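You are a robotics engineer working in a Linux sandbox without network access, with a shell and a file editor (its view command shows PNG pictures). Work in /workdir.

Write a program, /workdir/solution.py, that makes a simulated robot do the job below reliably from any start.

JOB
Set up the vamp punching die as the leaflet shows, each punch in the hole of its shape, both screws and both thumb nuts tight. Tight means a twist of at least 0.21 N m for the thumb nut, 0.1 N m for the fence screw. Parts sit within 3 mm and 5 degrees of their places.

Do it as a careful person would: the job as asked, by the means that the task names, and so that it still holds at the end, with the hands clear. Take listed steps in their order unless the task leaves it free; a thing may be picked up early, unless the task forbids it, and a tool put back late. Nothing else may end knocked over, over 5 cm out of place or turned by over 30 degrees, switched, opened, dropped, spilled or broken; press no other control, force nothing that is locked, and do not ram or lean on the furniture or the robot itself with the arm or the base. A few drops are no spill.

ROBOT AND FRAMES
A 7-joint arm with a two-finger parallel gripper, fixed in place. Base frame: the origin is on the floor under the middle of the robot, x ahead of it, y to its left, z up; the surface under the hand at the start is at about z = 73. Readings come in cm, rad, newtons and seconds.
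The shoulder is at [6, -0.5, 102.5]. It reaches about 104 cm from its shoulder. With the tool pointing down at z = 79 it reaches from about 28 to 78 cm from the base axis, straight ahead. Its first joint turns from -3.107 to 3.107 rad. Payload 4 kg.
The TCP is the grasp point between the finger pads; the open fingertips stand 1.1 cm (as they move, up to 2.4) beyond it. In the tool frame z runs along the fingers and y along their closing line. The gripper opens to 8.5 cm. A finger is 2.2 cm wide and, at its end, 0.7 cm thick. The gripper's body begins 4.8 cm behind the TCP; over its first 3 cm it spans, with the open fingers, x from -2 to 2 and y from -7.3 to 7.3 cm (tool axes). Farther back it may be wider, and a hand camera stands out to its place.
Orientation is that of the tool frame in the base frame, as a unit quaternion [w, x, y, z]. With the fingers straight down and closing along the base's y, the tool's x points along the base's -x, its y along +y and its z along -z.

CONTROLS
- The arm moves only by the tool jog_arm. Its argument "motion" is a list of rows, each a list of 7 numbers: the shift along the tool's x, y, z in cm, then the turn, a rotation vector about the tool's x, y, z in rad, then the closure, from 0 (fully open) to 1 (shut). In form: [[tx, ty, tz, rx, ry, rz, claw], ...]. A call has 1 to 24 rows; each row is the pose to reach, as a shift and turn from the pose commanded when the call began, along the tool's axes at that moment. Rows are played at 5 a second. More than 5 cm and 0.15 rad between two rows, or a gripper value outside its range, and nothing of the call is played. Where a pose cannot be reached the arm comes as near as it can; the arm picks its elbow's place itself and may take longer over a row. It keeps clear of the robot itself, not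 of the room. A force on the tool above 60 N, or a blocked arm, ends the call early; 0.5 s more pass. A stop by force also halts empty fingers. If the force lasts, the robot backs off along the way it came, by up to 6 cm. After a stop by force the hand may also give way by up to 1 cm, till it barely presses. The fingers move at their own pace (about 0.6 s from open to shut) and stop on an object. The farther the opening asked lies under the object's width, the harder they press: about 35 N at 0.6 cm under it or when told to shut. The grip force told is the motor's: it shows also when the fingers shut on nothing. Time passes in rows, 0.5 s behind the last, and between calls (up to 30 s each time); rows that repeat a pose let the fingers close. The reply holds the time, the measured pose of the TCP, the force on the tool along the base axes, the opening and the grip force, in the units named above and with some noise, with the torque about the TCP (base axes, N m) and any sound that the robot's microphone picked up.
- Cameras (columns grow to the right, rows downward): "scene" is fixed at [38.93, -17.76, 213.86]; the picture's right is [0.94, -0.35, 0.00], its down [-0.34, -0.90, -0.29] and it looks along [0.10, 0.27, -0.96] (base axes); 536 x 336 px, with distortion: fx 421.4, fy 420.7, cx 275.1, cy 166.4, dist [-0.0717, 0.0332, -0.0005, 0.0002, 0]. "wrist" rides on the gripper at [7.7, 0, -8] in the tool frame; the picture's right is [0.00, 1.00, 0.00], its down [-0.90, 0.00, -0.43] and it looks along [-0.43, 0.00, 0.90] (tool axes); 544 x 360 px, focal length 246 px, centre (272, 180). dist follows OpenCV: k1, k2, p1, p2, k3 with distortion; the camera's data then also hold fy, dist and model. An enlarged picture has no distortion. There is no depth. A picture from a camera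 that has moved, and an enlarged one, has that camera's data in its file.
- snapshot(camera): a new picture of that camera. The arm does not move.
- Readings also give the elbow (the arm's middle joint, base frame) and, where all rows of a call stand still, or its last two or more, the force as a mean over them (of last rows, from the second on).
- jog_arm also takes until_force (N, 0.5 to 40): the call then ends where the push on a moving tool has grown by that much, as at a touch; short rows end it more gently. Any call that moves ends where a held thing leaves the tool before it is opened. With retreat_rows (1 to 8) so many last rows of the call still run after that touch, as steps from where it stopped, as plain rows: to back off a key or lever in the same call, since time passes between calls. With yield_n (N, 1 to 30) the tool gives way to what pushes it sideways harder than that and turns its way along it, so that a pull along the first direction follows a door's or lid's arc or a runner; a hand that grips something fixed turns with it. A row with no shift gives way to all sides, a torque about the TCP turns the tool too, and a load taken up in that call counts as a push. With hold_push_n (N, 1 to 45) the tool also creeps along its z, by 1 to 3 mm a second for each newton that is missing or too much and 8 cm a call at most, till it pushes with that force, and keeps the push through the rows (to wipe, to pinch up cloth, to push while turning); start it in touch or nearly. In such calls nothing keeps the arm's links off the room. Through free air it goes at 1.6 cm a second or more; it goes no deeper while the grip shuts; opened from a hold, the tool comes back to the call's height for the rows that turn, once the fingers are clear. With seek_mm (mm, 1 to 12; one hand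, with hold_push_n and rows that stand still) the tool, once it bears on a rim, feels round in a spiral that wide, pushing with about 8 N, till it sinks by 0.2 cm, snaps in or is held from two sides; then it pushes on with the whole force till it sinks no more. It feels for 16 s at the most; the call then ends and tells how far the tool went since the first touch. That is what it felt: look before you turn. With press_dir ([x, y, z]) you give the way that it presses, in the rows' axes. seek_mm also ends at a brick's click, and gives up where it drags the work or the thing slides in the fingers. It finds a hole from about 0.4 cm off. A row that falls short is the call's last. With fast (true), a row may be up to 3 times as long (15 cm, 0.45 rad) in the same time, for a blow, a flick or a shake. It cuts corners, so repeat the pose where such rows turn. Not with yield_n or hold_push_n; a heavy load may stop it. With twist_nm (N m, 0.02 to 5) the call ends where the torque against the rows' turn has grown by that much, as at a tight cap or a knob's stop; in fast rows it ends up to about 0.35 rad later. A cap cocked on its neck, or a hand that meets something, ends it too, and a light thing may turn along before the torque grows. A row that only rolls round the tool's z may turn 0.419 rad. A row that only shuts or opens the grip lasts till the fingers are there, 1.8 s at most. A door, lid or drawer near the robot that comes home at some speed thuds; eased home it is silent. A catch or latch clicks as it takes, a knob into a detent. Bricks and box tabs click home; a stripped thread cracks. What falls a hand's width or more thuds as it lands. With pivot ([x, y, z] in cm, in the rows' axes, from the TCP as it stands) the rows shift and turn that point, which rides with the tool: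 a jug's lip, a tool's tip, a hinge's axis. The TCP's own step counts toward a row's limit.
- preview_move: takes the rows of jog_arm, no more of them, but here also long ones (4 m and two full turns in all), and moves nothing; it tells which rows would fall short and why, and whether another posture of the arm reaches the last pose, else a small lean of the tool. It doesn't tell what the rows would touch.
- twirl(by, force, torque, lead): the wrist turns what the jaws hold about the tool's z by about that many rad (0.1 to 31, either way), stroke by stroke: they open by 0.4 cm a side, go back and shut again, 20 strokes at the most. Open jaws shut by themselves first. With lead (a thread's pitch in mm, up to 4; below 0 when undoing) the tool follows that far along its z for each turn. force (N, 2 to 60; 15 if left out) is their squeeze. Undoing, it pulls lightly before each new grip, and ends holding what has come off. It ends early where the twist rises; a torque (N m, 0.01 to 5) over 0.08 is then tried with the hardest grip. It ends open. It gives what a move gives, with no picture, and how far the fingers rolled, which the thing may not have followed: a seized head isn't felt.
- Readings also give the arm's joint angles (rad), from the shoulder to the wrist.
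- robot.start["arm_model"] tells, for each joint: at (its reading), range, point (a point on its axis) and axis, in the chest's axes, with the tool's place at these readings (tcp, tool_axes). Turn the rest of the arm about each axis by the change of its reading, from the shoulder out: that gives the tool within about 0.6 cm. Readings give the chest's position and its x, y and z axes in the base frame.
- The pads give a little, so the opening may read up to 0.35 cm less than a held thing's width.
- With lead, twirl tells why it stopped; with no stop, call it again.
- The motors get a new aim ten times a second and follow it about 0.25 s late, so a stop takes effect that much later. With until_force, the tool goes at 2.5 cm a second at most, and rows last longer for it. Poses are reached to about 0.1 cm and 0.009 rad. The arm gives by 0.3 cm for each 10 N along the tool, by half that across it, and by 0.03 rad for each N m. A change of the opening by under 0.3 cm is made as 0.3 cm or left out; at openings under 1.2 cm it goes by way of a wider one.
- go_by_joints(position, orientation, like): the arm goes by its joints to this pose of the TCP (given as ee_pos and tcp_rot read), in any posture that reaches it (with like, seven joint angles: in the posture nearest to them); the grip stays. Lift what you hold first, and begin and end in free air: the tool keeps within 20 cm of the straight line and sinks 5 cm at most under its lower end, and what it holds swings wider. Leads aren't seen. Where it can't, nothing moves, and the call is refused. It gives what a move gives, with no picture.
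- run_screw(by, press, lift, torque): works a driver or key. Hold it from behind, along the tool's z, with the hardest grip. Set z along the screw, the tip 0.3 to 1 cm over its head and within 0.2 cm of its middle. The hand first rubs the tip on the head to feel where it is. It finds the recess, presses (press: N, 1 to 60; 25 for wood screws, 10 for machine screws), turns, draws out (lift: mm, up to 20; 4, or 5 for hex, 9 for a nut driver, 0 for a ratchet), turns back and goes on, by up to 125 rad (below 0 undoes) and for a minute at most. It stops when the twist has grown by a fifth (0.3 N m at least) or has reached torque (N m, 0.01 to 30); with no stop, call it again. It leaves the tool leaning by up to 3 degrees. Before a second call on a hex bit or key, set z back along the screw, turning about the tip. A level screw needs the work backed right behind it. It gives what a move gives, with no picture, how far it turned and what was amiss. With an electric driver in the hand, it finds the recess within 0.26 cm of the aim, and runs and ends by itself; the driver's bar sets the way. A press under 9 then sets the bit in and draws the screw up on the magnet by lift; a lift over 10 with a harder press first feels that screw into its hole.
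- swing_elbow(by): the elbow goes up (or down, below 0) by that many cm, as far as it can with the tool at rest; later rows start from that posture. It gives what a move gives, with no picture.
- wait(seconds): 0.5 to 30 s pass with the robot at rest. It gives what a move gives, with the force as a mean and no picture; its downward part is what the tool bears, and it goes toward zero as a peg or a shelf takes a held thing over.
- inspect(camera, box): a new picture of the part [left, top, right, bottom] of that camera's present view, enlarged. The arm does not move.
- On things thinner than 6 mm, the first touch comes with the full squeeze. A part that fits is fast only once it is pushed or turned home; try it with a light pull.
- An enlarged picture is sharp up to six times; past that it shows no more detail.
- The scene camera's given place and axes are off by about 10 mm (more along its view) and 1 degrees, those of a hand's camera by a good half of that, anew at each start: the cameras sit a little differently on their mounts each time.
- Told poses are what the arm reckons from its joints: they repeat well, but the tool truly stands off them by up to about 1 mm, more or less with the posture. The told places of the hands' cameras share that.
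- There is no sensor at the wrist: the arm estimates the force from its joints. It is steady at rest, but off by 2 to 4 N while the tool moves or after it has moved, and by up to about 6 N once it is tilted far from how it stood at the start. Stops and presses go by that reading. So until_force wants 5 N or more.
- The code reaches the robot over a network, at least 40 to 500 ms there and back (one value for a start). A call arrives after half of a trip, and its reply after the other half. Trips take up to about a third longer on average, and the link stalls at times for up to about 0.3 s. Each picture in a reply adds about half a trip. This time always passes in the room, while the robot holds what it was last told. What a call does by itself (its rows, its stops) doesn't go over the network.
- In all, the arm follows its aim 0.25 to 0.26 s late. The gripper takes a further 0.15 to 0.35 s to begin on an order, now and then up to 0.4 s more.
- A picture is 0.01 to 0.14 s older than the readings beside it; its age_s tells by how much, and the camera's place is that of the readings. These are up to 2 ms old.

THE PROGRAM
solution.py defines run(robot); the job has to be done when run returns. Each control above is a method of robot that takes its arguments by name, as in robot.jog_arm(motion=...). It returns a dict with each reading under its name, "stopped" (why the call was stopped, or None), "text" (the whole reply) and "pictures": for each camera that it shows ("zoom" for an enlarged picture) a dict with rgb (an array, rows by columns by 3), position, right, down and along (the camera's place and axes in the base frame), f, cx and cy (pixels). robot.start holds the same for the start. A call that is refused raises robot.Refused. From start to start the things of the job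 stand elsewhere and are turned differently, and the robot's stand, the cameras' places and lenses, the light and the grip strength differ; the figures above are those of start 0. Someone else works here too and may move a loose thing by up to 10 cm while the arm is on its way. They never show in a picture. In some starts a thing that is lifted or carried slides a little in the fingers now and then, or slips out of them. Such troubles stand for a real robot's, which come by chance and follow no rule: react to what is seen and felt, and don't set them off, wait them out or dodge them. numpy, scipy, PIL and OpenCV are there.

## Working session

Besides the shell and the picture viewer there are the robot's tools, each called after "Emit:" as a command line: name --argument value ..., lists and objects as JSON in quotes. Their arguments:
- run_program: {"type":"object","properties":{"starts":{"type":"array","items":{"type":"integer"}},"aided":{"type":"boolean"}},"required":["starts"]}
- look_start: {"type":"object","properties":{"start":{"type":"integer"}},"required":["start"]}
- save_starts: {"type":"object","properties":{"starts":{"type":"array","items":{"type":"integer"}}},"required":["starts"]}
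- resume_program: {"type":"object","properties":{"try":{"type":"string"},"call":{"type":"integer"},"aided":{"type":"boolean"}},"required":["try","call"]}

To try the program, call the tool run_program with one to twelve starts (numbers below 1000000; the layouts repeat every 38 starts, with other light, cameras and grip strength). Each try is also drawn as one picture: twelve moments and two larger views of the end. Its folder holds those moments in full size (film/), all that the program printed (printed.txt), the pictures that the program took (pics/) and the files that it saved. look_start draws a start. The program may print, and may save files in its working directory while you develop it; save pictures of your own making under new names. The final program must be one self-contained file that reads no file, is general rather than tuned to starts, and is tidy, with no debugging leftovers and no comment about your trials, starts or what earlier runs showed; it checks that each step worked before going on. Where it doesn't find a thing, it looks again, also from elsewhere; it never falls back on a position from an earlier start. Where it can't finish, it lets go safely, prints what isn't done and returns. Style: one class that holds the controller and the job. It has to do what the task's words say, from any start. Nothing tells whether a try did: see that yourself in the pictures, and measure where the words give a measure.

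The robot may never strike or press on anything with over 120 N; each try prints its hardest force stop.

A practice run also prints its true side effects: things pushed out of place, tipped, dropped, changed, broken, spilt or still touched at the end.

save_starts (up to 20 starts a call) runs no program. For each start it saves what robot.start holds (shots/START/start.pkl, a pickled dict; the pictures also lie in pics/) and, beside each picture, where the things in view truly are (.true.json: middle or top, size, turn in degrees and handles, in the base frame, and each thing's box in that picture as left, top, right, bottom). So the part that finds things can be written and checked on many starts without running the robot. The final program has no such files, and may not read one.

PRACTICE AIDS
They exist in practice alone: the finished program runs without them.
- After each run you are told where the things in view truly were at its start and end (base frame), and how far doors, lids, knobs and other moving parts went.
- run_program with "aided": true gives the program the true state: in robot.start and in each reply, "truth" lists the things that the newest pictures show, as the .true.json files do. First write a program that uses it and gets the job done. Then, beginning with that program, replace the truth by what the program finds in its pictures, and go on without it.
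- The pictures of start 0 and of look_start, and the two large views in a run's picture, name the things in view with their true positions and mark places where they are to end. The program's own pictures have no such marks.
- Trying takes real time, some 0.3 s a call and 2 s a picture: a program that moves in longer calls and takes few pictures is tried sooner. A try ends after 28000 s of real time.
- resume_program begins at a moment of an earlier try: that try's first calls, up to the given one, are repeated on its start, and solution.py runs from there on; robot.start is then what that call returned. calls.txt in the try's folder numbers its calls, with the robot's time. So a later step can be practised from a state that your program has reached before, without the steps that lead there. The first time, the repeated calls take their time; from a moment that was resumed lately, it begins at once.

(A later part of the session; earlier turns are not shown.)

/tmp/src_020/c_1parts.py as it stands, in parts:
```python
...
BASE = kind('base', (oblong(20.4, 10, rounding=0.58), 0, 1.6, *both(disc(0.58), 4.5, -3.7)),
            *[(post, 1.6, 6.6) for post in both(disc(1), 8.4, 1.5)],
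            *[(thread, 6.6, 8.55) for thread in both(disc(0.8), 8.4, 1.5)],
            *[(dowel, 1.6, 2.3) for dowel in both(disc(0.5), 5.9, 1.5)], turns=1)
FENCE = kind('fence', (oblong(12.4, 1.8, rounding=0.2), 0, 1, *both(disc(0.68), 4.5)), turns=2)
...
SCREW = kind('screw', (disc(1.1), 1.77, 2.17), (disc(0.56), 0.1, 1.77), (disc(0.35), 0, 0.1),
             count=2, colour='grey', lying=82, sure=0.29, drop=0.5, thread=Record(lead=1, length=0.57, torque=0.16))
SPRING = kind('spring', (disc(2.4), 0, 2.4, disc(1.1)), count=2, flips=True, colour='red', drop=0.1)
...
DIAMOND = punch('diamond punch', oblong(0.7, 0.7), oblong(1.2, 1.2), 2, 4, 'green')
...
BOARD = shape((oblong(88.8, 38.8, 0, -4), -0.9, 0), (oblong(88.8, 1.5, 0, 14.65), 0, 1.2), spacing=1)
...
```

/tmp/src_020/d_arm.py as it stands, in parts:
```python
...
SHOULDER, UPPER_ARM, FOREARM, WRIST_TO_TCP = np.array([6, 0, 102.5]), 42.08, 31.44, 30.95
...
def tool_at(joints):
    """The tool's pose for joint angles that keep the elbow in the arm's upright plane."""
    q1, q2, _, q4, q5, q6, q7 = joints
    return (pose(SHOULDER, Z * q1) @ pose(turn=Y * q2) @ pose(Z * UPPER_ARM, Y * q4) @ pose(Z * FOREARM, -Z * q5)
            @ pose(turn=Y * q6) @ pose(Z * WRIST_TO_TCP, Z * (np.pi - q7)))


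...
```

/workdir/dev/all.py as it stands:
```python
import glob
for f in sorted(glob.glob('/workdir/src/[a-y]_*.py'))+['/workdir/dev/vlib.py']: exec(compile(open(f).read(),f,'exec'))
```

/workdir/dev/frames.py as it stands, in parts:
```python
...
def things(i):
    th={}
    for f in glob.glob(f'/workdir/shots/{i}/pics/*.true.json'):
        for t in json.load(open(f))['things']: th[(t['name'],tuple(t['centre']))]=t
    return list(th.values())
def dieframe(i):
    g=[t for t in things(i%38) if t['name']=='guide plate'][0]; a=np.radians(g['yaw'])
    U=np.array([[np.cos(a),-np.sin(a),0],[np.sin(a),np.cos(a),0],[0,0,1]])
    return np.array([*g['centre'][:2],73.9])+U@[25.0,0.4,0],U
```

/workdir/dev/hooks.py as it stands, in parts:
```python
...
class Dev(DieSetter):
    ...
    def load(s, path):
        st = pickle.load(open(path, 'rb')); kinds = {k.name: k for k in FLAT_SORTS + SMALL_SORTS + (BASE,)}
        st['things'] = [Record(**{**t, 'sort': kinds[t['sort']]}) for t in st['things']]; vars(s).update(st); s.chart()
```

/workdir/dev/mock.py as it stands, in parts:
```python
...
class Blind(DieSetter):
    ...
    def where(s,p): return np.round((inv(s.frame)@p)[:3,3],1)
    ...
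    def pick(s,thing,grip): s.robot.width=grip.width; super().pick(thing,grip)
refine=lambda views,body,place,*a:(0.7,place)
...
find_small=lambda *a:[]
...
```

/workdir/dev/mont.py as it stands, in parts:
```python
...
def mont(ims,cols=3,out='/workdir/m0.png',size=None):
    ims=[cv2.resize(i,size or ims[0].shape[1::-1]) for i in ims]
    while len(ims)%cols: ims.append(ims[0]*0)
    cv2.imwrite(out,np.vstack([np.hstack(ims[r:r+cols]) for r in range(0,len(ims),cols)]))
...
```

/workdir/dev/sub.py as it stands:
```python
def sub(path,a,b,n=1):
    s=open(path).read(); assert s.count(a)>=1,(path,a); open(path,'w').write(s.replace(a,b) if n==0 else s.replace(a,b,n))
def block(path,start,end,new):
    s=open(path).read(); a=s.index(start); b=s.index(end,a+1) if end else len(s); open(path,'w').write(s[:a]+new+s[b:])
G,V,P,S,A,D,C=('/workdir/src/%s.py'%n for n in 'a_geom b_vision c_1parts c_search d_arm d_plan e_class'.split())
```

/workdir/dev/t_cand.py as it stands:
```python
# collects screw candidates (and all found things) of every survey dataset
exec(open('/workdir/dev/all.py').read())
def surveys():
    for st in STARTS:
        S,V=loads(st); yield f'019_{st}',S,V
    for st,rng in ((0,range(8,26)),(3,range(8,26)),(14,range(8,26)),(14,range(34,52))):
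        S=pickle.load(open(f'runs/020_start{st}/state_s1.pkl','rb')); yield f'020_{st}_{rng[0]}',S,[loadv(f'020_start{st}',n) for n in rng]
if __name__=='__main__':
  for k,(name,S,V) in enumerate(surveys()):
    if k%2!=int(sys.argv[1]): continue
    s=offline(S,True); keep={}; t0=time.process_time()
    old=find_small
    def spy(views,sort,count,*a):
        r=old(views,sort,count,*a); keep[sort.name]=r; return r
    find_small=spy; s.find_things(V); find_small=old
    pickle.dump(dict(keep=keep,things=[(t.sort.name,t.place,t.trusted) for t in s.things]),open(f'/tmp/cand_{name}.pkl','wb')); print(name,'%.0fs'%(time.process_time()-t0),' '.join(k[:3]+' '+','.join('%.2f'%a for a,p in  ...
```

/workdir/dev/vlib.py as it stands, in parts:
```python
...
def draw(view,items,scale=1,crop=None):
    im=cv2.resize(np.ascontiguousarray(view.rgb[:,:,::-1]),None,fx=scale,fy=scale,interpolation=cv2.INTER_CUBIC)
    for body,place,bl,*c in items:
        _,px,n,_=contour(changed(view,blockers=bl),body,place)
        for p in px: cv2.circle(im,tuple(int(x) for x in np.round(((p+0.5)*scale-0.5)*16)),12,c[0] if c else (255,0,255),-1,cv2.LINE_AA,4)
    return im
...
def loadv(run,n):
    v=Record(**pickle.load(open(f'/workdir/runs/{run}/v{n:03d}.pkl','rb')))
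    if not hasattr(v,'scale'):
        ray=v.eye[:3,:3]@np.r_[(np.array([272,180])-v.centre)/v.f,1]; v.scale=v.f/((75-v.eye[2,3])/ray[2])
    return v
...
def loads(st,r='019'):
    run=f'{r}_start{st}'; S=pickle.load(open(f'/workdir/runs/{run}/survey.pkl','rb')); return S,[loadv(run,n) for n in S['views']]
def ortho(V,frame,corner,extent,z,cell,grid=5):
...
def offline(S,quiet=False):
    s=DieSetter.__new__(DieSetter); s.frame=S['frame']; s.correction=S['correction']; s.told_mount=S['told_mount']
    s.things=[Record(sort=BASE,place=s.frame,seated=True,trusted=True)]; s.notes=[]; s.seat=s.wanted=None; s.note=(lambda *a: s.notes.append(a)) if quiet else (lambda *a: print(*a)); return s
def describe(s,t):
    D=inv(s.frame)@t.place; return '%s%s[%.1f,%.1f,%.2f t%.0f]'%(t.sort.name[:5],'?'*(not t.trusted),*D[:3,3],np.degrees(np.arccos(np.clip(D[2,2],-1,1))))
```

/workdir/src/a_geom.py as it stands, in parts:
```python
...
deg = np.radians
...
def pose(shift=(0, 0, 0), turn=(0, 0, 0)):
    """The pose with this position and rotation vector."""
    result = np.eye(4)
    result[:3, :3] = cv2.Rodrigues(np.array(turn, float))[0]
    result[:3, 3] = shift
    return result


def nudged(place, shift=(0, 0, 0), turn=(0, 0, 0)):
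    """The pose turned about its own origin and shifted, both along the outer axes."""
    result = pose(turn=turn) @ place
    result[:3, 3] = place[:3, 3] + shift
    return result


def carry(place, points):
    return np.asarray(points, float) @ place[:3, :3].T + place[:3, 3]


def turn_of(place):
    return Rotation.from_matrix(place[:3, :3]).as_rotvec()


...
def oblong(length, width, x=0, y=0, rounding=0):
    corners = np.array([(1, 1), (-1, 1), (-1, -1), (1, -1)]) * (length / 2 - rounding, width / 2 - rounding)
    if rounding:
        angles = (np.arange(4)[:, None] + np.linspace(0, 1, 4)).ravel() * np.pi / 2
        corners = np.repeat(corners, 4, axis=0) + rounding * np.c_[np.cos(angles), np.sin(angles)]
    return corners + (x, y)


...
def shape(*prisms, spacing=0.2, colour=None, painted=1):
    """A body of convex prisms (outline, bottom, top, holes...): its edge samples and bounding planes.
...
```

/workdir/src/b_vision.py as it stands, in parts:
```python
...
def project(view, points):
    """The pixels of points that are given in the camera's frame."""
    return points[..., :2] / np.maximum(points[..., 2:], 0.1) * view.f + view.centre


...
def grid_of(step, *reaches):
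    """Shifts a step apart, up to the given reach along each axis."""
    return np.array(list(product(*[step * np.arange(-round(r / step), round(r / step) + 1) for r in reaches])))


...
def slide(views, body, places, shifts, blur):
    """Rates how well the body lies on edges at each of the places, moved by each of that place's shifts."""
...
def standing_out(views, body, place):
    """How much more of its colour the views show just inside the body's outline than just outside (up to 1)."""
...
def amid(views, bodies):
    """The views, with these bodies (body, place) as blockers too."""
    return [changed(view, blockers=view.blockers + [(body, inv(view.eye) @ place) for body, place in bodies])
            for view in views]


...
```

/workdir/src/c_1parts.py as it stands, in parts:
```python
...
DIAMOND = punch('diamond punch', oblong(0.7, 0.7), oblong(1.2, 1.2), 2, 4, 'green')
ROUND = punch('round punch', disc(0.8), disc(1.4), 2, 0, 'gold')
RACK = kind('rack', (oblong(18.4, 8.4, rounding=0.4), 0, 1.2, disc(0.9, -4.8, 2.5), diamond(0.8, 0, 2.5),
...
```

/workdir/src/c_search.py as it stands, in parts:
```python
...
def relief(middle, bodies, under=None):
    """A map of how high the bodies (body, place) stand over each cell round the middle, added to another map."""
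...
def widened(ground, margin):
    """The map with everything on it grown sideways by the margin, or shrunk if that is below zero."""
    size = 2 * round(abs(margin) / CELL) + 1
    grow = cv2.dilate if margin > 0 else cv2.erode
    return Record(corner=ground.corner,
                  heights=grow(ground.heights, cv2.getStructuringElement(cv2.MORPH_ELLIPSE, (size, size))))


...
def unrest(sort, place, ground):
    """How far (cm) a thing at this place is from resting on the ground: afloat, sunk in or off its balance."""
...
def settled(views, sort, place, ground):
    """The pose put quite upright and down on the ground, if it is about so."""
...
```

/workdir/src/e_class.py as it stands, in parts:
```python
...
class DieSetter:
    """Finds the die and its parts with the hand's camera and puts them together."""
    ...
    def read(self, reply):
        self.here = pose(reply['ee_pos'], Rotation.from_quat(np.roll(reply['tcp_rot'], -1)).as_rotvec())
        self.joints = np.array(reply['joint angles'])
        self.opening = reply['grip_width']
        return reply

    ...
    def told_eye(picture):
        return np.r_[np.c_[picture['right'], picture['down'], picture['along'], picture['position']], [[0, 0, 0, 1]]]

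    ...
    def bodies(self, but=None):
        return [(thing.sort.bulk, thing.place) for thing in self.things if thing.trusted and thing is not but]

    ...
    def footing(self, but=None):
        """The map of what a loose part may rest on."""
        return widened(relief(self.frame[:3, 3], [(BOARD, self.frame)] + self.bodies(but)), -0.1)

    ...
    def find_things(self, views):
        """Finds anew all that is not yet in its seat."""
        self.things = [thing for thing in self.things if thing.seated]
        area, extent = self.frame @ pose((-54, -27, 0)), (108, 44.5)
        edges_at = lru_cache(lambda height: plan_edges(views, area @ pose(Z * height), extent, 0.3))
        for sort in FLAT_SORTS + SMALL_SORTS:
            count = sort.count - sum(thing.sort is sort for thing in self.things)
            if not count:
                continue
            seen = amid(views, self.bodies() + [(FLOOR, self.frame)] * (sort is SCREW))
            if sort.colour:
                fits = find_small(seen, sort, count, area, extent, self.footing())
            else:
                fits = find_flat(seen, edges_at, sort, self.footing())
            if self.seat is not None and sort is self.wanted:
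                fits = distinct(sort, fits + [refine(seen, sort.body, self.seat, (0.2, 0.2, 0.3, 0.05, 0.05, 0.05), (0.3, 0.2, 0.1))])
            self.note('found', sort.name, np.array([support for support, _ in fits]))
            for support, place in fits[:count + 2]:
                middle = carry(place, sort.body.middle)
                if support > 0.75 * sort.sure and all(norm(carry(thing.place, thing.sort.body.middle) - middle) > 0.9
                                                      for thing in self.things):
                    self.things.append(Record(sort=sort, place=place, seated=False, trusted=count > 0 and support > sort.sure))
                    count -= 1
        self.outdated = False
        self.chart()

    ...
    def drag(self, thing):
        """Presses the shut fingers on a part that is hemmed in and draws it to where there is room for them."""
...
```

View /workdir/m0.png

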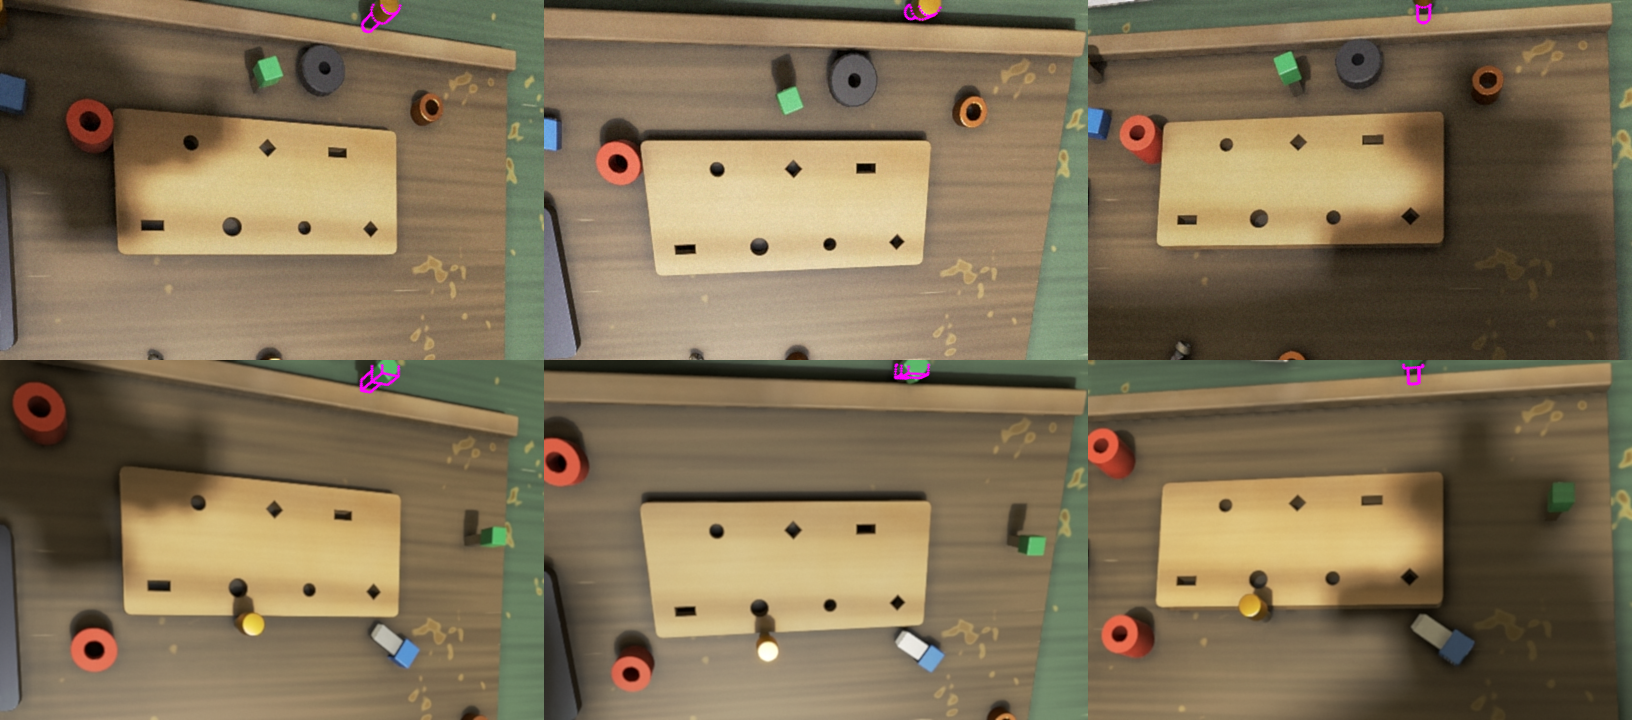

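```bash
cd /workdir; export OPENBLAS_NUM_THREADS=1; python3 - <<'E'
exec(open('/workdir/dev/sub.py').read())
sub(C,"            for support, place in fits[:count + 2]:\n","            for support, place in fits[:count + 2 * (sum(support > sort.sure for support, _ in fits) < count)]:\n")
E
cat dev/mock.py; cat > /tmp/a.py <<'E'
exec(open('/workdir/dev/all.py').read())
run='020_start0'; S=pickle.load(open(f'runs/{run}/state_s1.pkl','rb')); s=offline(S,True); F=s.frame
s.things=[Record(sort=BASE,place=F,seated=True,trusted=True)]
def W(x,y,z,t=0,h=0): return F@pose((x,y,z),Z*deg(h))@pose(turn=X*deg(t))
def ex(ns,sort,place,extra=()):
    views=amid([loadv(run,n) for n in ns],s.bodies()+list(extra)); g=widened(relief(F[:3,3],[(BOARD,F)]+s.bodies()+list(extra)),-.1)
    t0=time.process_time()
    a=refine(views,sort.body,place,(0.2,0.2,0.2,0.1,0.1,0.1),(0.2,0.12,0.08,0.08)); m=carry(place,sort.body.middle)
    f=find_small(views,sort,1,pose((*m[:2]-4,F[2,3])),(8,8),g)[:2] if sort.colour else []
    p=settled(views,sort,a[1],g)
    print(ns,sort.name,'%.2f'%a[0],describe(s,Record(sort=sort,place=p,trusted=1)),'|',[('%.2f'%x,describe(s,Record(sort=sort,place=q,trusted=1))) for x,q in f],'%.1fs'%(time.process_time()-t0))
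fe=[(FENCE.body,W(0,-3.7,1.6))]
ex((26,27),FENCE,W(11.15,-10.99,0.05,0,168.1)); ex((30,31),FENCE,W(0,-3.7,1.6))
ex((36,37),SCREW,W(-11.1,-16.46,.27,82,101)); ex((40,41),SCREW,W(33.61,-16.53,.29,82,37.7)); ex((44,45),SCREW,W(-4.5,-3.7,1.43),fe); ex((78,79),SCREW,W(4.5,-3.7,1.43),fe)
ex((46,47),SCREW,W(-9.1,-12.3,.29,82,170)); ex((48,49),SCREW,W(2.96,13.93,1.45,88,180))
ex((34,35),SCREW,W(4.5,-3.7,1.43),fe)
ex((90,91),SPRING,W(-8.4,1.5,1.6)); ex((107,108),DIAMOND,W(11.7,-18.8,0,0,97))
run='020_start3'; S=pickle.load(open(f'runs/{run}/state_s1.pkl','rb')); s=offline(S,True); F=s.frame
ex((34,35),SCREW,W(-8.79,20.45,-.3,86,180))
E
python3 /tmp/a.py
```

```text
exec(open('/workdir/dev/all.py').read())
KINDS={k.name:k for k in FLAT_SORTS+SMALL_SORTS+(BASE,)}
class Mock:
    class Refused(Exception): pass
    def __init__(s,st):
        s.start=pickle.load(open(f'/workdir/shots/{st}/start.pkl','rb')); s.T=nudged(hand(0.3),(50,15,105)); s.q=joints_for(s.T); s.w=8.5; s.t=0; s.calls=0; s.me=None
        s.start.update(s.reply())
    def reply(s,stopped=None):
        return {'ee_pos':s.T[:3,3],'tcp_rot':np.roll(Rotation.from_matrix(s.T[:3,:3]).as_quat(),1),'joint angles':s.q,'grip_width':s.w,'stopped':stopped,'text':'','time_s':s.t,'fingers rolled':1,'force':[0,0,0]}
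    def jog_arm(s,motion,**k):
        assert 1<=len(motion)<=24; base=s.T; s.calls+=1; s.t+=0.9+len(motion)*.2; prev=np.eye(4)
        for r in motion:
            P=pose(r[:3],r[3:6]); assert 0<=r[6]<=1
            assert norm(P[:3,3]-prev[:3,3])<=5 and norm(turn_of(inv(prev)@P))<=.15,('row too long',norm(P[:3,3]-prev[:3,3]),norm(turn_of(inv(prev)@P)))
            prev=P; s.T=base@P; q=s.q+min((wrap(p-s.q) for p in postures(s.T)),key=norm)
            if norm(tool_at(q)[:3,3]-s.T[:3,3])>.05: print('   !! out of reach',norm(tool_at(q)[:3,3]-s.T[:3,3]))
            if abs(q[4:]).max()>3.05 or abs(q[5])>2.04: print('   !! joint limit',q)
            if abs(q-s.q).max()>.6: print('   !! jump',s.q,q)
            s.q=q
            if s.me and s.me.room:
                d=sunk(s.me.room.ground,carry(s.T,np.concatenate(hand_points(max(round(s.w,1),.1),max(round(s.w,1),.1)))))
                if d>0.02: print('   !! collision',round(float(d),2))
        w=8.5*(1-r[6]); s.w=s.width if w<0.1 else w
        return s.reply()
    def go_by_joints(s,position,orientation,like): s.q=np.array(like); s.T=tool_at(like); return s.reply()
    def twirl(s,**k): return s.reply('the twist rose to the torque asked for')
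    def swing_elbow(s,by): return s.reply()
class Blind(DieSetter):
    verbose=False
    def note(s,*a):
        if s.verbose or a[0] in('SETBACK','drag','neighbour'): print('  ',*a)
    def where(s,p): return np.round((inv(s.frame)@p)[:3,3],1)
    def find_die(s):
        s.frame=s.S['frame']; s.things=[Record(sort=BASE,place=s.frame,seated=True,trusted=True)]; s.chart()
    def photo(s,points,margin): return Record(eye=np.eye(4),blockers=[],opening=s.opening)
    def find_things(s,views):
        if s.surveys>1: raise Setback('second survey')
        s.things=[Record(sort=KINDS[n],place=p,seated=n=='base',trusted=True) for n,p in pickle.load(open(f'runs/019_start{s.st}/things.pkl','rb'))]
        for t in s.things[1:]: t.place=settled(t.sort,t.place,s.footing(t))
        s.chart()
    def pick(s,thing,grip): s.robot.width=grip.width; super().pick(thing,grip)
refine=lambda views,body,place,*a:(0.7,place)
best_shift=lambda *a:np.zeros(3)
find_small=lambda *a:[]
slide=lambda views,body,places,shifts,blur:np.zeros(np.shape(shifts)[:2])
if __name__=='__main__':
  for st in eval(sys.argv[1]):
    r=Mock(st); s=Blind(r); s.st=st; s.S=loads(st)[0]; r.me=s; s.verbose=len(sys.argv)>2; t0=time.process_time()
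    try: s.work()
    except Setback as e: print('FAILED',e)
    print(st,'calls',r.calls,'time %.0f cpu %.0f'%(r.t,time.process_time()-t0),flush=True)
(26, 27) fence 0.59 fence[11.2,-11.0,0.00 t0] | [] 0.0s
(30, 31) fence 0.56 fence[0.0,-3.7,1.60 t0] | [] 0.0s
(36, 37) screw 0.54 screw[-11.1,-16.4,0.27 t81] | [('0.55', 'screw[-11.1,-16.5,0.26 t81]'), ('0.35', 'screw[-7.9,-15.3,0.40 t84]')] 2.5s
(40, 41) screw 0.52 screw[33.7,-16.6,0.30 t82] | [('0.53', 'screw[33.6,-16.6,0.28 t82]'), ('0.21', 'screw[34.9,-18.0,2.17 t179]')] 3.2s
(44, 45) screw 0.60 screw[-4.5,-3.7,1.36 t0] | [('0.19', 'screw[-4.2,-4.0,3.24 t109]'), ('0.17', 'screw[-2.4,-4.8,4.77 t178]')] 2.8s
(78, 79) screw 0.56 screw[4.5,-3.7,1.40 t0] | [('0.00', 'screw[0.4,-6.4,0.00 t0]'), ('0.00', 'screw[2.4,-6.4,0.00 t0]')] 0.4s
(46, 47) screw 0.53 screw[-9.1,-12.3,0.34 t83] | [('0.53', 'screw[-9.1,-12.3,0.30 t82]'), ('0.21', 'screw[-8.8,-12.1,0.31 t82]')] 2.2s
(48, 49) screw 0.21 screw[2.9,13.9,1.47 t87] | [('0.29', 'screw[3.9,10.9,0.04 t18]'), ('0.19', 'screw[4.4,13.5,0.05 t19]')] 4.6s
(34, 35) screw 0.13 screw[4.4,-3.6,1.44 t0] | [('0.22', 'screw[4.4,-3.4,2.89 t91]'), ('0.19', 'screw[1.2,-4.7,3.19 t89]')] 3.3s
(90, 91) spring 0.88 sprin[-8.4,1.5,1.60 t0] | [] 0.1s
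(107, 108) diamond punch 0.50 diamo[11.7,-18.8,0.00 t0] | [('0.51', 'diamo[11.7,-18.8,0.02 t0]')] 0.9s
(34, 35) screw 0.25 screw[-8.9,20.5,-0.39 t82] | [('0.31', 'screw[-8.1,18.3,-0.64 t81]'), ('0.30', 'screw[-6.3,18.3,-0.67 t80]')] 2.9s
```

```bash
cd /workdir; export OPENBLAS_NUM_THREADS=1; python3 - <<'E'
exec(open('/workdir/dev/sub.py').read())
import pickle
for st in (0,2,4,9,10,11,13,14,16,19):
    c=pickle.load(open(f'/tmp/cand_019_{st}.pkl','rb')); old=pickle.load(open(f'/workdir/runs/019_start{st}/things.pkl','rb'))
    new=[(n,p) for n,p,t in c['things'] if t or n=='diamond punch']
    if st==16:
        import numpy as np
        T=new[0][1].copy(); T[:3,3]+=T[:3,:3]@[32.9,16.4,-0.9]; new.append(('round punch',T))
    pickle.dump(new,open(f'/workdir/runs/019_start{st}/things.pkl','wb'))
M='/workdir/dev/mock.py'
sub(M,"settled(t.sort,t.place,s.footing(t))\n","settled([],t.sort,t.place,s.footing(t))\n        s.outdated=False\n")
sub(M,"find_small=lambda","find_in_hand=lambda views,sort,expected,pinch:(0.7,expected)\nfind_small=lambda")
sub(M,"    def pick(s,","    def drag(s,thing): s.robot.width=0.; print('   drag',thing.sort.name); super().drag(thing)\n    def pick(s,")
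E
(timeout 560 python3 dev/mock.py 10,19,2,4 > /tmp/c0.txt 2>&1 &) ; timeout 560 python3 dev/mock.py 11,9,13,16; sleep 5; cat /tmp/c0.txt
```

```text
   drag screw
   drag [14.2  5.7  3.6] [-2.468  2.482 -0.   ]
11 calls 352 time 891 cpu 135
   drag diamond punch
   drag [32.9 16.5  5.4] [-1.848  0.764 -0.   ]
   drag diamond punch
   drag [31.1 17.3  5.4] [ 1.848 -0.764  0.   ]
   drag diamond punch
   drag [32.9 16.5  5.4] [-1.848  0.764 -0.   ]
   drag diamond punch
   drag [31.1 17.3  5.4] [ 1.848 -0.764  0.   ]
   drag diamond punch
   drag [32.9 16.5  5.4] [-1.848  0.764 -0.   ]
   drag diamond punch
   drag [31.1 17.3  5.4] [ 1.848 -0.764  0.   ]
   drag diamond punch
   drag [32.9 16.5  5.4] [-1.848  0.764 -0.   ]
   drag diamond punch
   drag [31.1 17.3  5.4] [ 1.848 -0.764  0.   ]
   drag diamond punch
   drag [32.9 16.5  5.4] [-1.848  0.764 -0.   ]
   drag diamond punch
   drag [31.1 17.3  5.4] [ 1.848 -0.764  0.   ]
   drag diamond punch
   drag [32.9 16.5  5.4] [-1.848  0.764 -0.   ]
   drag diamond punch
   drag [31.1 17.3  5.4] [ 1.848 -0.764  0.   ]
FAILED the diamond punch does not stay in its seat
9 calls 229 time 656 cpu 123
13 calls 374 time 958 cpu 127
   !! collision 1.32
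   !! collision 5.39
   !! collision 5.39
   !! collision 5.39
   !! collision 1.04
   !! collision 2.35
   !! collision 7.35
   !! collision 10.95
   !! collision 16.04
   !! collision 19.29
   !! collision 19.29
   !! collision 19.29
   !! collision 15.94
   !! collision 12.17
   !! collision 7.05
   !! collision 3.43
   !! collision 1.77
   !! collision 1.77
   !! collision 1.77
   !! collision 0.67
   !! collision 4.9
   !! collision 4.9
   !! collision 4.9
   !! collision 0.62
   !! collision 1.04
   !! collision 1.04
   !! collision 1.04
   !! collision 3.76
   !! collision 8.75
   !! collision 13.76
   !! collision 18.79
   !! collision 23.84
   !! collision 23.84
   !! collision 23.84
   !! collision 18.71
   !! collision 13.61
   !! collision 8.52
   !! collision 3.45
   !! collision 3.45
   !! collision 7.03
   !! collision 12.94
   !! collision 18.03
   !! collision 18.03
   !! collision 18.03
   !! collision 13.32
   !! collision 8.63
   !! collision 4.56
   !! collision 2.58
   !! collision 7.63
   !! collision 12.73
   !! collision 12.73
   !! collision 12.73
   !! collision 7.52
   !! collision 2.88
   !! collision 4.88
   !! collision 8.43
   !! collision 13.46
   !! collision 18.01
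   !! collision 18.01
   !! collision 18.01
   !! collision 14.02
   !! collision 9.41
   !! collision 4.22
   !! collision 0.08
16 calls 377 time 1089 cpu 128
   drag fence
   drag [-10.3  13.    3.8] [ 1.849 -0.763  0.   ]
   !! collision 0.09
   !! collision 0.09
   !! collision 0.09
   !! collision 0.09
   !! collision 0.09
   !! collision 0.09
   !! collision 0.09
   !! collision 0.09
   drag fence
   drag [-8.3 12.8  3.7] [2.    0.003 0.   ]
   !! collision 0.04
   !! collision 0.24
   !! collision 0.24
   !! collision 0.24
   !! collision 0.24
   !! collision 0.24
   !! collision 0.24
   !! collision 0.24
   !! collision 0.24
   !! collision 0.24
   !! collision 0.24
   !! collision 0.24
   !! collision 0.24
   !! collision 0.24
   !! collision 0.24
   drag fence
   drag [-6.3 12.8  3.7] [-2.    -0.003 -0.   ]
   !! collision 0.24
   !! collision 0.24
   !! collision 0.24
   !! collision 0.24
   !! collision 0.24
   !! collision 0.24
   !! collision 0.24
   !! collision 0.24
   !! collision 0.24
   !! collision 0.24
   !! collision 0.24
   !! collision 0.24
   !! collision 0.24
   !! collision 0.24
   drag fence
   drag [-8.3 12.8  3.7] [2.    0.003 0.   ]
   !! collision 0.04
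   !! collision 0.24
   !! collision 0.24
   !! collision 0.24
   !! collision 0.24
   !! collision 0.24
   !! collision 0.24
   !! collision 0.24
   !! collision 0.24
   !! collision 0.24
   !! collision 0.24
   !! collision 0.24
   !! collision 0.24
   !! collision 0.24
   !! collision 0.24
   drag fence
   drag [-6.3 12.8  3.7] [-2.    -0.003 -0.   ]
   !! collision 0.24
   !! collision 0.24
   !! collision 0.24
   !! collision 0.24
   !! collision 0.24
   !! collision 0.24
   !! collision 0.24
   !! collision 0.24
   !! collision 0.24
   !! collision 0.24
   !! collision 0.24
   !! collision 0.24
   !! collision 0.24
   !! collision 0.24
   drag fence
   drag [-8.3 12.8  3.7] [2.    0.003 0.   ]
   !! collision 0.04
   !! collision 0.24
   !! collision 0.24
   !! collision 0.24
   !! collision 0.24
   !! collision 0.24
   !! collision 0.24
   !! collision 0.24
   !! collision 0.24
   !! collision 0.24
   !! collision 0.24
   !! collision 0.24
   !! collision 0.24
   !! collision 0.24
   !! collision 0.24
   drag fence
   drag [-6.3 12.8  3.7] [-2.    -0.003 -0.   ]
   !! collision 0.24
   !! collision 0.24
   !! collision 0.24
   !! collision 0.24
   !! collision 0.24
   !! collision 0.24
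   !! collision 0.24
   !! collision 0.24
   !! collision 0.24
   !! collision 0.24
   !! collision 0.24
   !! collision 0.24
   !! collision 0.24
   !! collision 0.24
   drag fence
   drag [-8.3 12.8  3.7] [2.    0.003 0.   ]
   !! collision 0.04
   !! collision 0.24
   !! collision 0.24
   !! collision 0.24
   !! collision 0.24
   !! collision 0.24
   !! collision 0.24
   !! collision 0.24
   !! collision 0.24
   !! collision 0.24
   !! collision 0.24
   !! collision 0.24
   !! collision 0.24
   !! collision 0.24
   !! collision 0.24
   drag fence
   drag [-6.3 12.8  3.7] [-2.    -0.003 -0.   ]
   !! collision 0.24
   !! collision 0.24
   !! collision 0.24
   !! collision 0.24
   !! collision 0.24
   !! collision 0.24
   !! collision 0.24
   !! collision 0.24
   !! collision 0.24
   !! collision 0.24
   !! collision 0.24
   !! collision 0.24
   !! collision 0.24
   !! collision 0.24
   drag fence
   drag [-8.3 12.8  3.7] [2.    0.003 0.   ]
   !! collision 0.04
   !! collision 0.24
   !! collision 0.24
   !! collision 0.24
   !! collision 0.24
   !! collision 0.24
   !! collision 0.24
   !! collision 0.24
   !! collision 0.24
   !! collision 0.24
   !! collision 0.24
   !! collision 0.24
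   !! collision 0.24
   !! collision 0.24
   !! collision 0.24
   drag fence
   drag [-6.3 12.8  3.7] [-2.    -0.003 -0.   ]
   !! collision 0.24
   !! collision 0.24
   !! collision 0.24
   !! collision 0.24
   !! collision 0.24
   !! collision 0.24
   !! collision 0.24
   !! collision 0.24
   !! collision 0.24
   !! collision 0.24
   !! collision 0.24
   !! collision 0.24
   !! collision 0.24
   !! collision 0.24
   drag fence
   drag [-8.3 12.8  3.7] [2.    0.003 0.   ]
   !! collision 0.04
   !! collision 0.24
   !! collision 0.24
   !! collision 0.24
   !! collision 0.24
   !! collision 0.24
   !! collision 0.24
   !! collision 0.24
   !! collision 0.24
   !! collision 0.24
   !! collision 0.24
   !! collision 0.24
   !! collision 0.24
   !! collision 0.24
   !! collision 0.24
FAILED the fence does not stay in its seat
10 calls 90 time 242 cpu 20
   drag slot punch
   drag [13.8 12.8  3.8] [ 1.414 -1.414 -0.   ]
   !! collision 0.09
   !! collision 0.29
   !! collision 0.29
   !! collision 0.29
   !! collision 0.29
   !! collision 0.29
   !! collision 0.29
   !! collision 0.29
   !! joint limit [-0.453  0.573  0.     2.466 -2.619  0.563  3.057]
   !! joint limit [-0.453  0.582  0.     2.467 -2.627  0.572  3.067]
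   !! joint limit [-0.453  0.582  0.     2.467 -2.627  0.572  3.067]
   !! joint limit [-0.453  0.582  0.     2.467 -2.627  0.572  3.067]
   !! joint limit [-0.453  0.582  0.     2.467 -2.627  0.572  3.067]
19 calls 372 time 1082 cpu 148
   !! collision 0.55
   !! collision 0.55
   !! collision 0.55
   !! collision 0.52
   !! collision 0.52
   !! collision 0.52
   !! collision 0.29
   !! collision 0.29
   !! collision 0.29
   !! collision 0.63
   !! collision 0.63
   !! collision 0.63
2 calls 334 time 915 cpu 133
4 calls 357 time 907 cpu 138
```

```bash
cd /workdir; export OPENBLAS_NUM_THREADS=1
python3 - <<'E'
exec(open('/workdir/dev/sub.py').read())
M='/workdir/dev/mock.py'
sub(M,"base=s.T; s.calls+=1;","base=s.T; bad={}; s.calls+=1;")
sub(M,"print('   !! out of reach',norm(tool_at(q)[:3,3]-s.T[:3,3]))","bad['reach']=round(norm(tool_at(q)[:3,3]-s.T[:3,3]),2)")
sub(M,"print('   !! joint limit',q)","bad['limit']=q")
sub(M,"print('   !! jump',s.q,q)","bad['jump']=(s.q,q)")
sub(M,"if d>0.02: print('   !! collision',round(float(d),2))","if d>max(0.02,bad.get('hit',(0,))[0]): bad['hit']=(round(float(d),2),s.me.where(s.T))")
sub(M,"        w=8.5*(1-r[6])","""        if bad:
            import traceback; fs=[f.name for f in traceback.extract_stack()][-6:-3]
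            if 'drag' not in fs and s.warned<6: s.warned+=1; print('   !!',s.me.wanted and s.me.wanted.name,fs,bad)
        w=8.5*(1-r[6])""")
sub(M,"s.calls=0; s.me=None","s.calls=0; s.me=None; s.warned=0")
sub(M,"print('   drag',thing.sort.name); super().drag(thing)","s.drags=getattr(s,'drags',0)+1; assert s.drags<4,'drags'; super().drag(thing)")
sub(M,"except Setback as e:","except (Setback,AssertionError) as e:")
E
cat > /tmp/a.py <<'E'
exec(open('/workdir/dev/all.py').read())
ims=[]
for st,c in ((10,(-30,-2)),(11,(0,-8)),(9,(10,0)),(16,(10,0))):
    S,V=loads(st); ims.append(ortho(V,S['frame'],c,(36,24),0.8,0.05)); print(st,S['frame'][:3,3],np.degrees(turn_of(S['frame'])[2]),norm(carry(S['frame'],[32.5,16.4,0])[:2]-SHOULDER[:2]))
for st in (9,16):
    im=pickle.load(open(f'shots/{st}/start.pkl','rb'))['pictures']['scene']['rgb'][:,:,::-1]; ims.append(np.ascontiguousarray(im))
mont(ims,2,'/workdir/m0.png')
E
python3 /tmp/a.py
```

```text
10 [49.213 42.805 73.879] -45.08016624500075 83.86382564470838
11 [52.65  39.357 73.88 ] -44.84597716210614 85.96857757978573
9 [45.57  32.195 73.79 ] -45.03368475562761 77.0010002310458
16 [ 50.005 -19.426  73.873] -90.04357327774242 79.64533092593987
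```

View /workdir/m0.png

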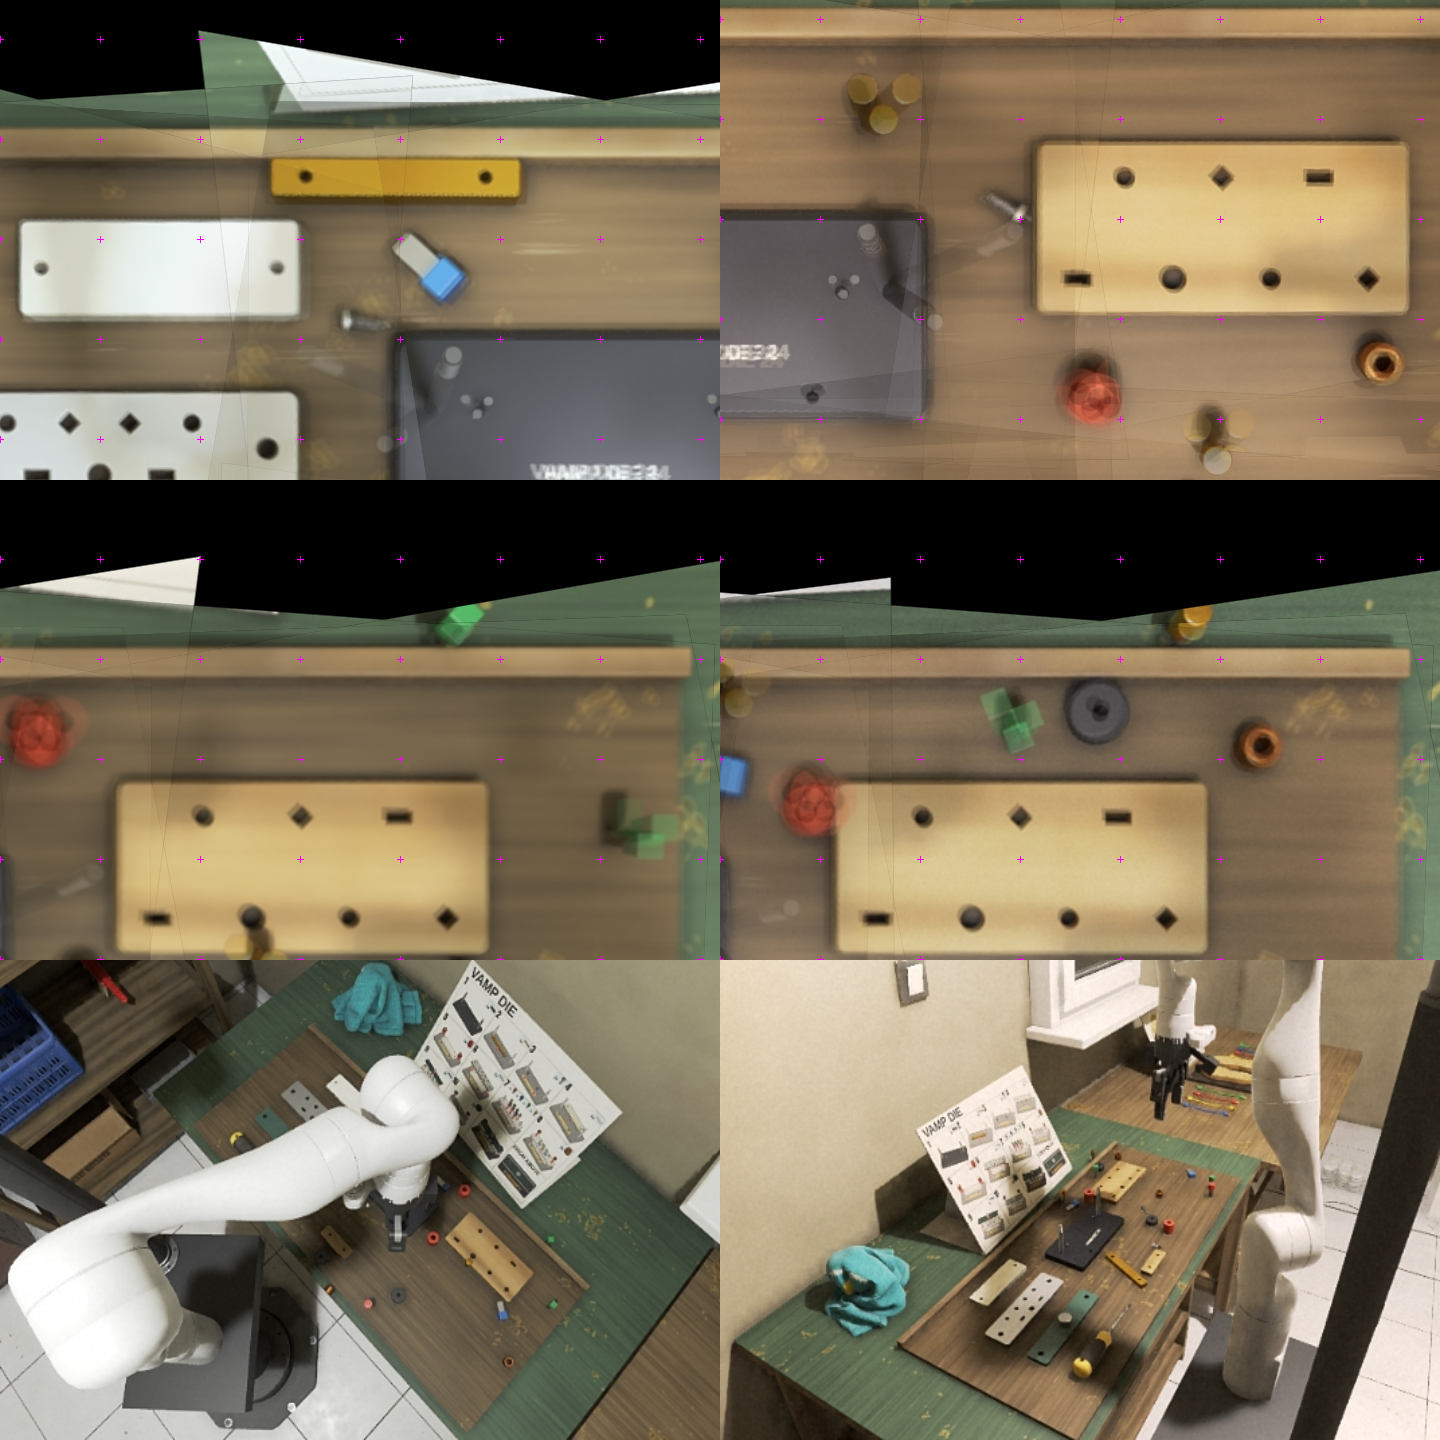

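```bash
cd /workdir; export OPENBLAS_NUM_THREADS=1; cat > /tmp/a.py <<'E'
exec(open('/workdir/dev/all.py').read())
ims=[]
for run in ('020_start0','020_start3','020_start14'):
    for n in (2,3,14,16):
        im=np.ascontiguousarray(loadv(run,n).rgb[:,:,::-1]); cv2.putText(im,str(n),(5,25),0,0.9,(255,0,255),2); ims.append(im)
mont(ims,4,'/workdir/m0.png',(408,270))
p=pickle.load(open('shots/16/start.pkl','rb'))['pictures']['scene']; print({k:v for k,v in p.items() if k!='rgb'})
E
python3 /tmp/a.py
```

```text
{'position': array([ -2.22,  72.76, 151.57]), 'right': array([-0.878, -0.479,  0.   ]), 'down': array([-0.256,  0.469, -0.846]), 'along': array([ 0.405, -0.742, -0.534]), 'f': 421.4, 'cx': 275.1, 'cy': 166.4, 'fy': 420.7, 'dist': array([-0.072,  0.033, -0.001,  0.   ,  0.   ]), 'model': 'radial', 'age_s': 0.102}
```

View /workdir/m0.png

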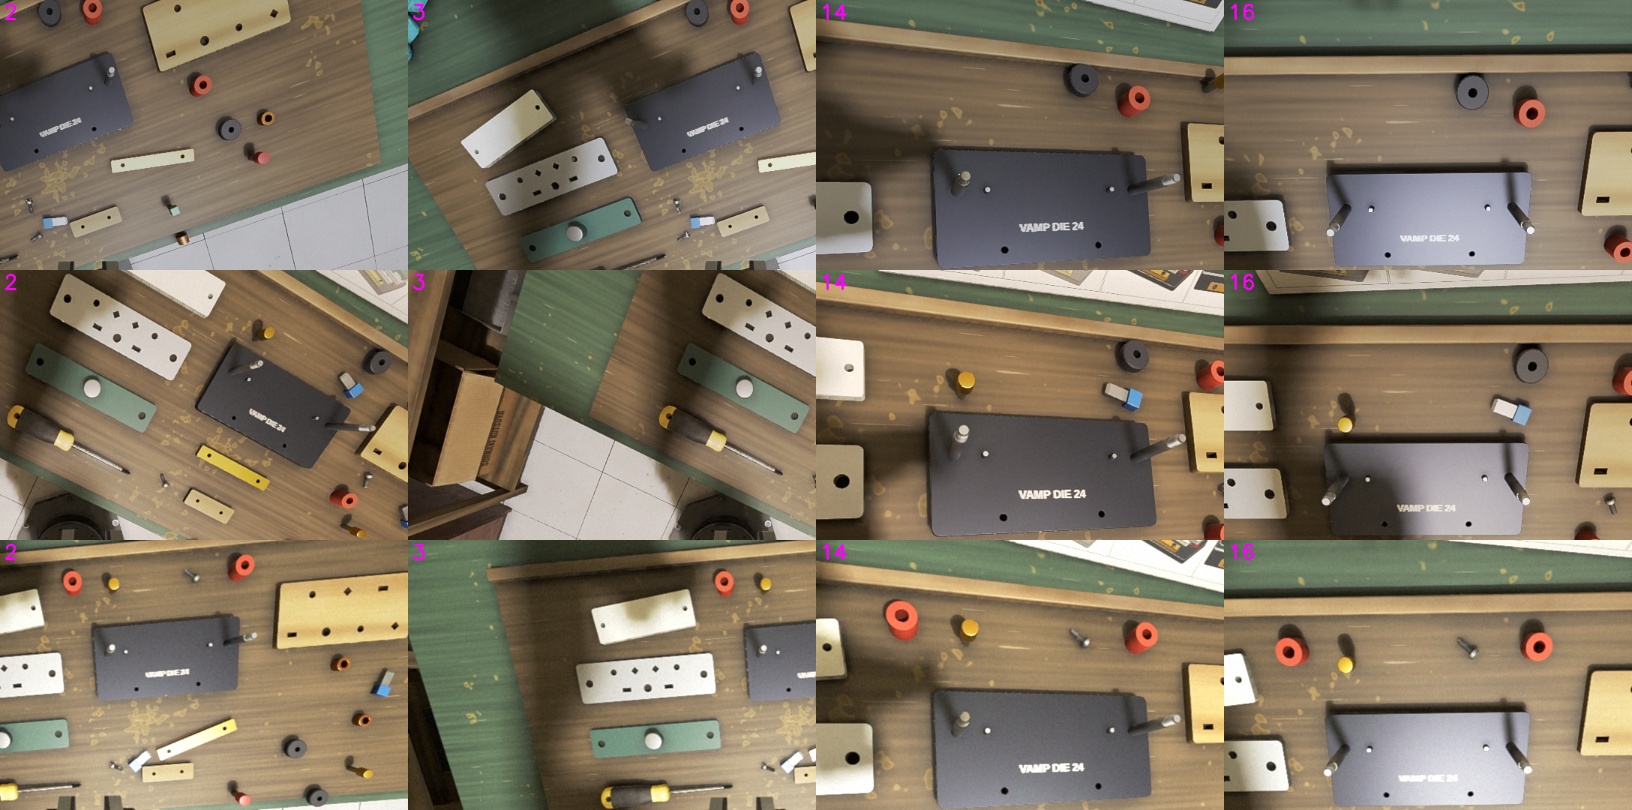

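```bash
cd /workdir; export OPENBLAS_NUM_THREADS=1; cat > /tmp/a.py <<'E'
exec(open('/workdir/dev/all.py').read())
from scipy.optimize import least_squares
def sview(st):
    p=pickle.load(open(f'shots/{st}/start.pkl','rb'))['pictures']['scene']; K=np.array([[p['f'],0,p['cx']],[0,p['fy'],p['cy']],[0,0,1]]); K2=K.copy(); K2[1,1]=p['f']
    return Record(rgb=cv2.undistort(p['rgb'],K,p['dist'],None,K2),f=p['f'],centre=np.array([p['cx'],p['cy']])-.5,eye=DieSetter.told_eye(p),blockers=[],scale=3.5),K,p['dist'],K2
def frame(st):
    o,U=dieframe(st); F=np.eye(4); F[:3,:3]=U; F[:3,3]=o; return F
v,K,d,K2=sview(16); F=frame(16)
px=(np.array([(917,1122),(1022,1067),(1073,1163),(983,1256)])-(720,960))*(536/720,336/480); px=cv2.undistortPoints(px[:,None],K,d,None,K2)[:,0]
def plc(x): return F@pose((x[0],x[1],-0.9),Z*x[2])@pose(turn=X*x[3])
r=least_squares(lambda x:(project(v,carry(inv(v.eye)@plc(x),[(-x[4]/2,x[5],0),(x[4]/2,x[5],0),(x[4]/2,0,0),(-x[4]/2,0,0)]))-px).ravel(),[0,19,0,1.1,40,28]); print(r.x,np.degrees(r.x[2:4]),r.fun)
x0=r.x; body=shape((oblong(x0[4],x0[5],0,x0[5]/2),-0.05,0),spacing=1); ims=[]
for st in range(20):
    v=sview(st)[0]; F=frame(st); places=[plc([0,20,deg(a),x0[3]]) for a in range(-24,25,2)]; sh=grid_of(0.7,22,7,0)@F[:3,:3].T
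    sc=slide([v],body,places,[sh]*len(places),0.5); i,j=np.unravel_index(sc.argmax(),sc.shape)
    sup,T=refine([v],body,nudged(places[i],sh[j]),(1,1,.5,.05,.05,.05),(1.5,1,.7,.5)); D=inv(F)@T
    print(st,'%.2f'%sup,carry(D,[(-x0[4]/2,0,0),(x0[4]/2,0,0)]).round(1).tolist(),np.degrees(np.arccos(D[2,2])).round()); ims.append(draw(v,[(body,inv(v.eye)@T,[])]))
mont(ims,5,'/workdir/m0.png',(380,238))
E
python3 /tmp/a.py
```

```text
[ 6.937 18.263  0.022  1.067 41.804 30.38 ] [ 1.254 61.135] [-0.823  2.93   0.7   -3.348 -0.497  2.849  0.686 -2.585]
0 0.79 [[-16.9, 23.4, -1.3], [24.7, 19.9, -0.8]] 62.0
1 0.78 [[-9.3, 16.4, -0.8], [32.4, 15.4, -0.9]] 60.0
2 0.74 [[-18.5, 24.5, -0.8], [23.1, 20.5, -0.4]] 62.0
3 0.62 [[-12.1, 20.4, -0.8], [29.7, 20.6, -0.2]] 59.0
4 0.66 [[-11.0, 21.6, -0.5], [30.8, 23.8, -0.6]] 59.0
5 0.78 [[-16.1, 20.0, -0.8], [25.7, 19.1, -0.7]] 61.0
6 0.75 [[-12.5, 15.9, -0.7], [29.3, 17.1, -0.8]] 61.0
7 0.62 [[-12.7, 21.0, -0.5], [29.1, 20.7, -0.3]] 58.0
8 0.77 [[-15.4, 19.5, -0.3], [26.4, 20.7, -0.6]] 60.0
9 0.60 [[-17.6, 24.5, -0.3], [23.9, 19.1, -0.8]] 61.0
10 0.66 [[-18.0, 20.1, -0.3], [23.8, 21.8, -0.7]] 59.0
11 0.76 [[-18.9, 19.0, -0.1], [22.5, 25.2, -0.8]] 61.0
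12 0.58 [[-19.9, 22.1, -1.0], [21.9, 23.9, -0.8]] 61.0
13 0.67 [[-19.5, 21.4, -0.9], [22.2, 19.9, -0.4]] 59.0
14 0.72 [[-14.3, 17.8, -0.6], [27.3, 13.9, -0.9]] 60.0
15 0.71 [[-25.4, 22.3, -0.2], [16.4, 22.2, -1.1]] 62.0
16 0.70 [[-14.5, 17.2, -1.0], [27.3, 18.4, -0.8]] 61.0
17 0.72 [[-25.4, 18.2, -0.9], [16.4, 18.0, -1.6]] 61.0
18 0.65 [[-22.7, 23.3, -0.9], [19.1, 22.1, -0.4]] 59.0
19 0.64 [[-19.3, 20.0, -0.7], [22.5, 20.2, 0.3]] 57.0
```

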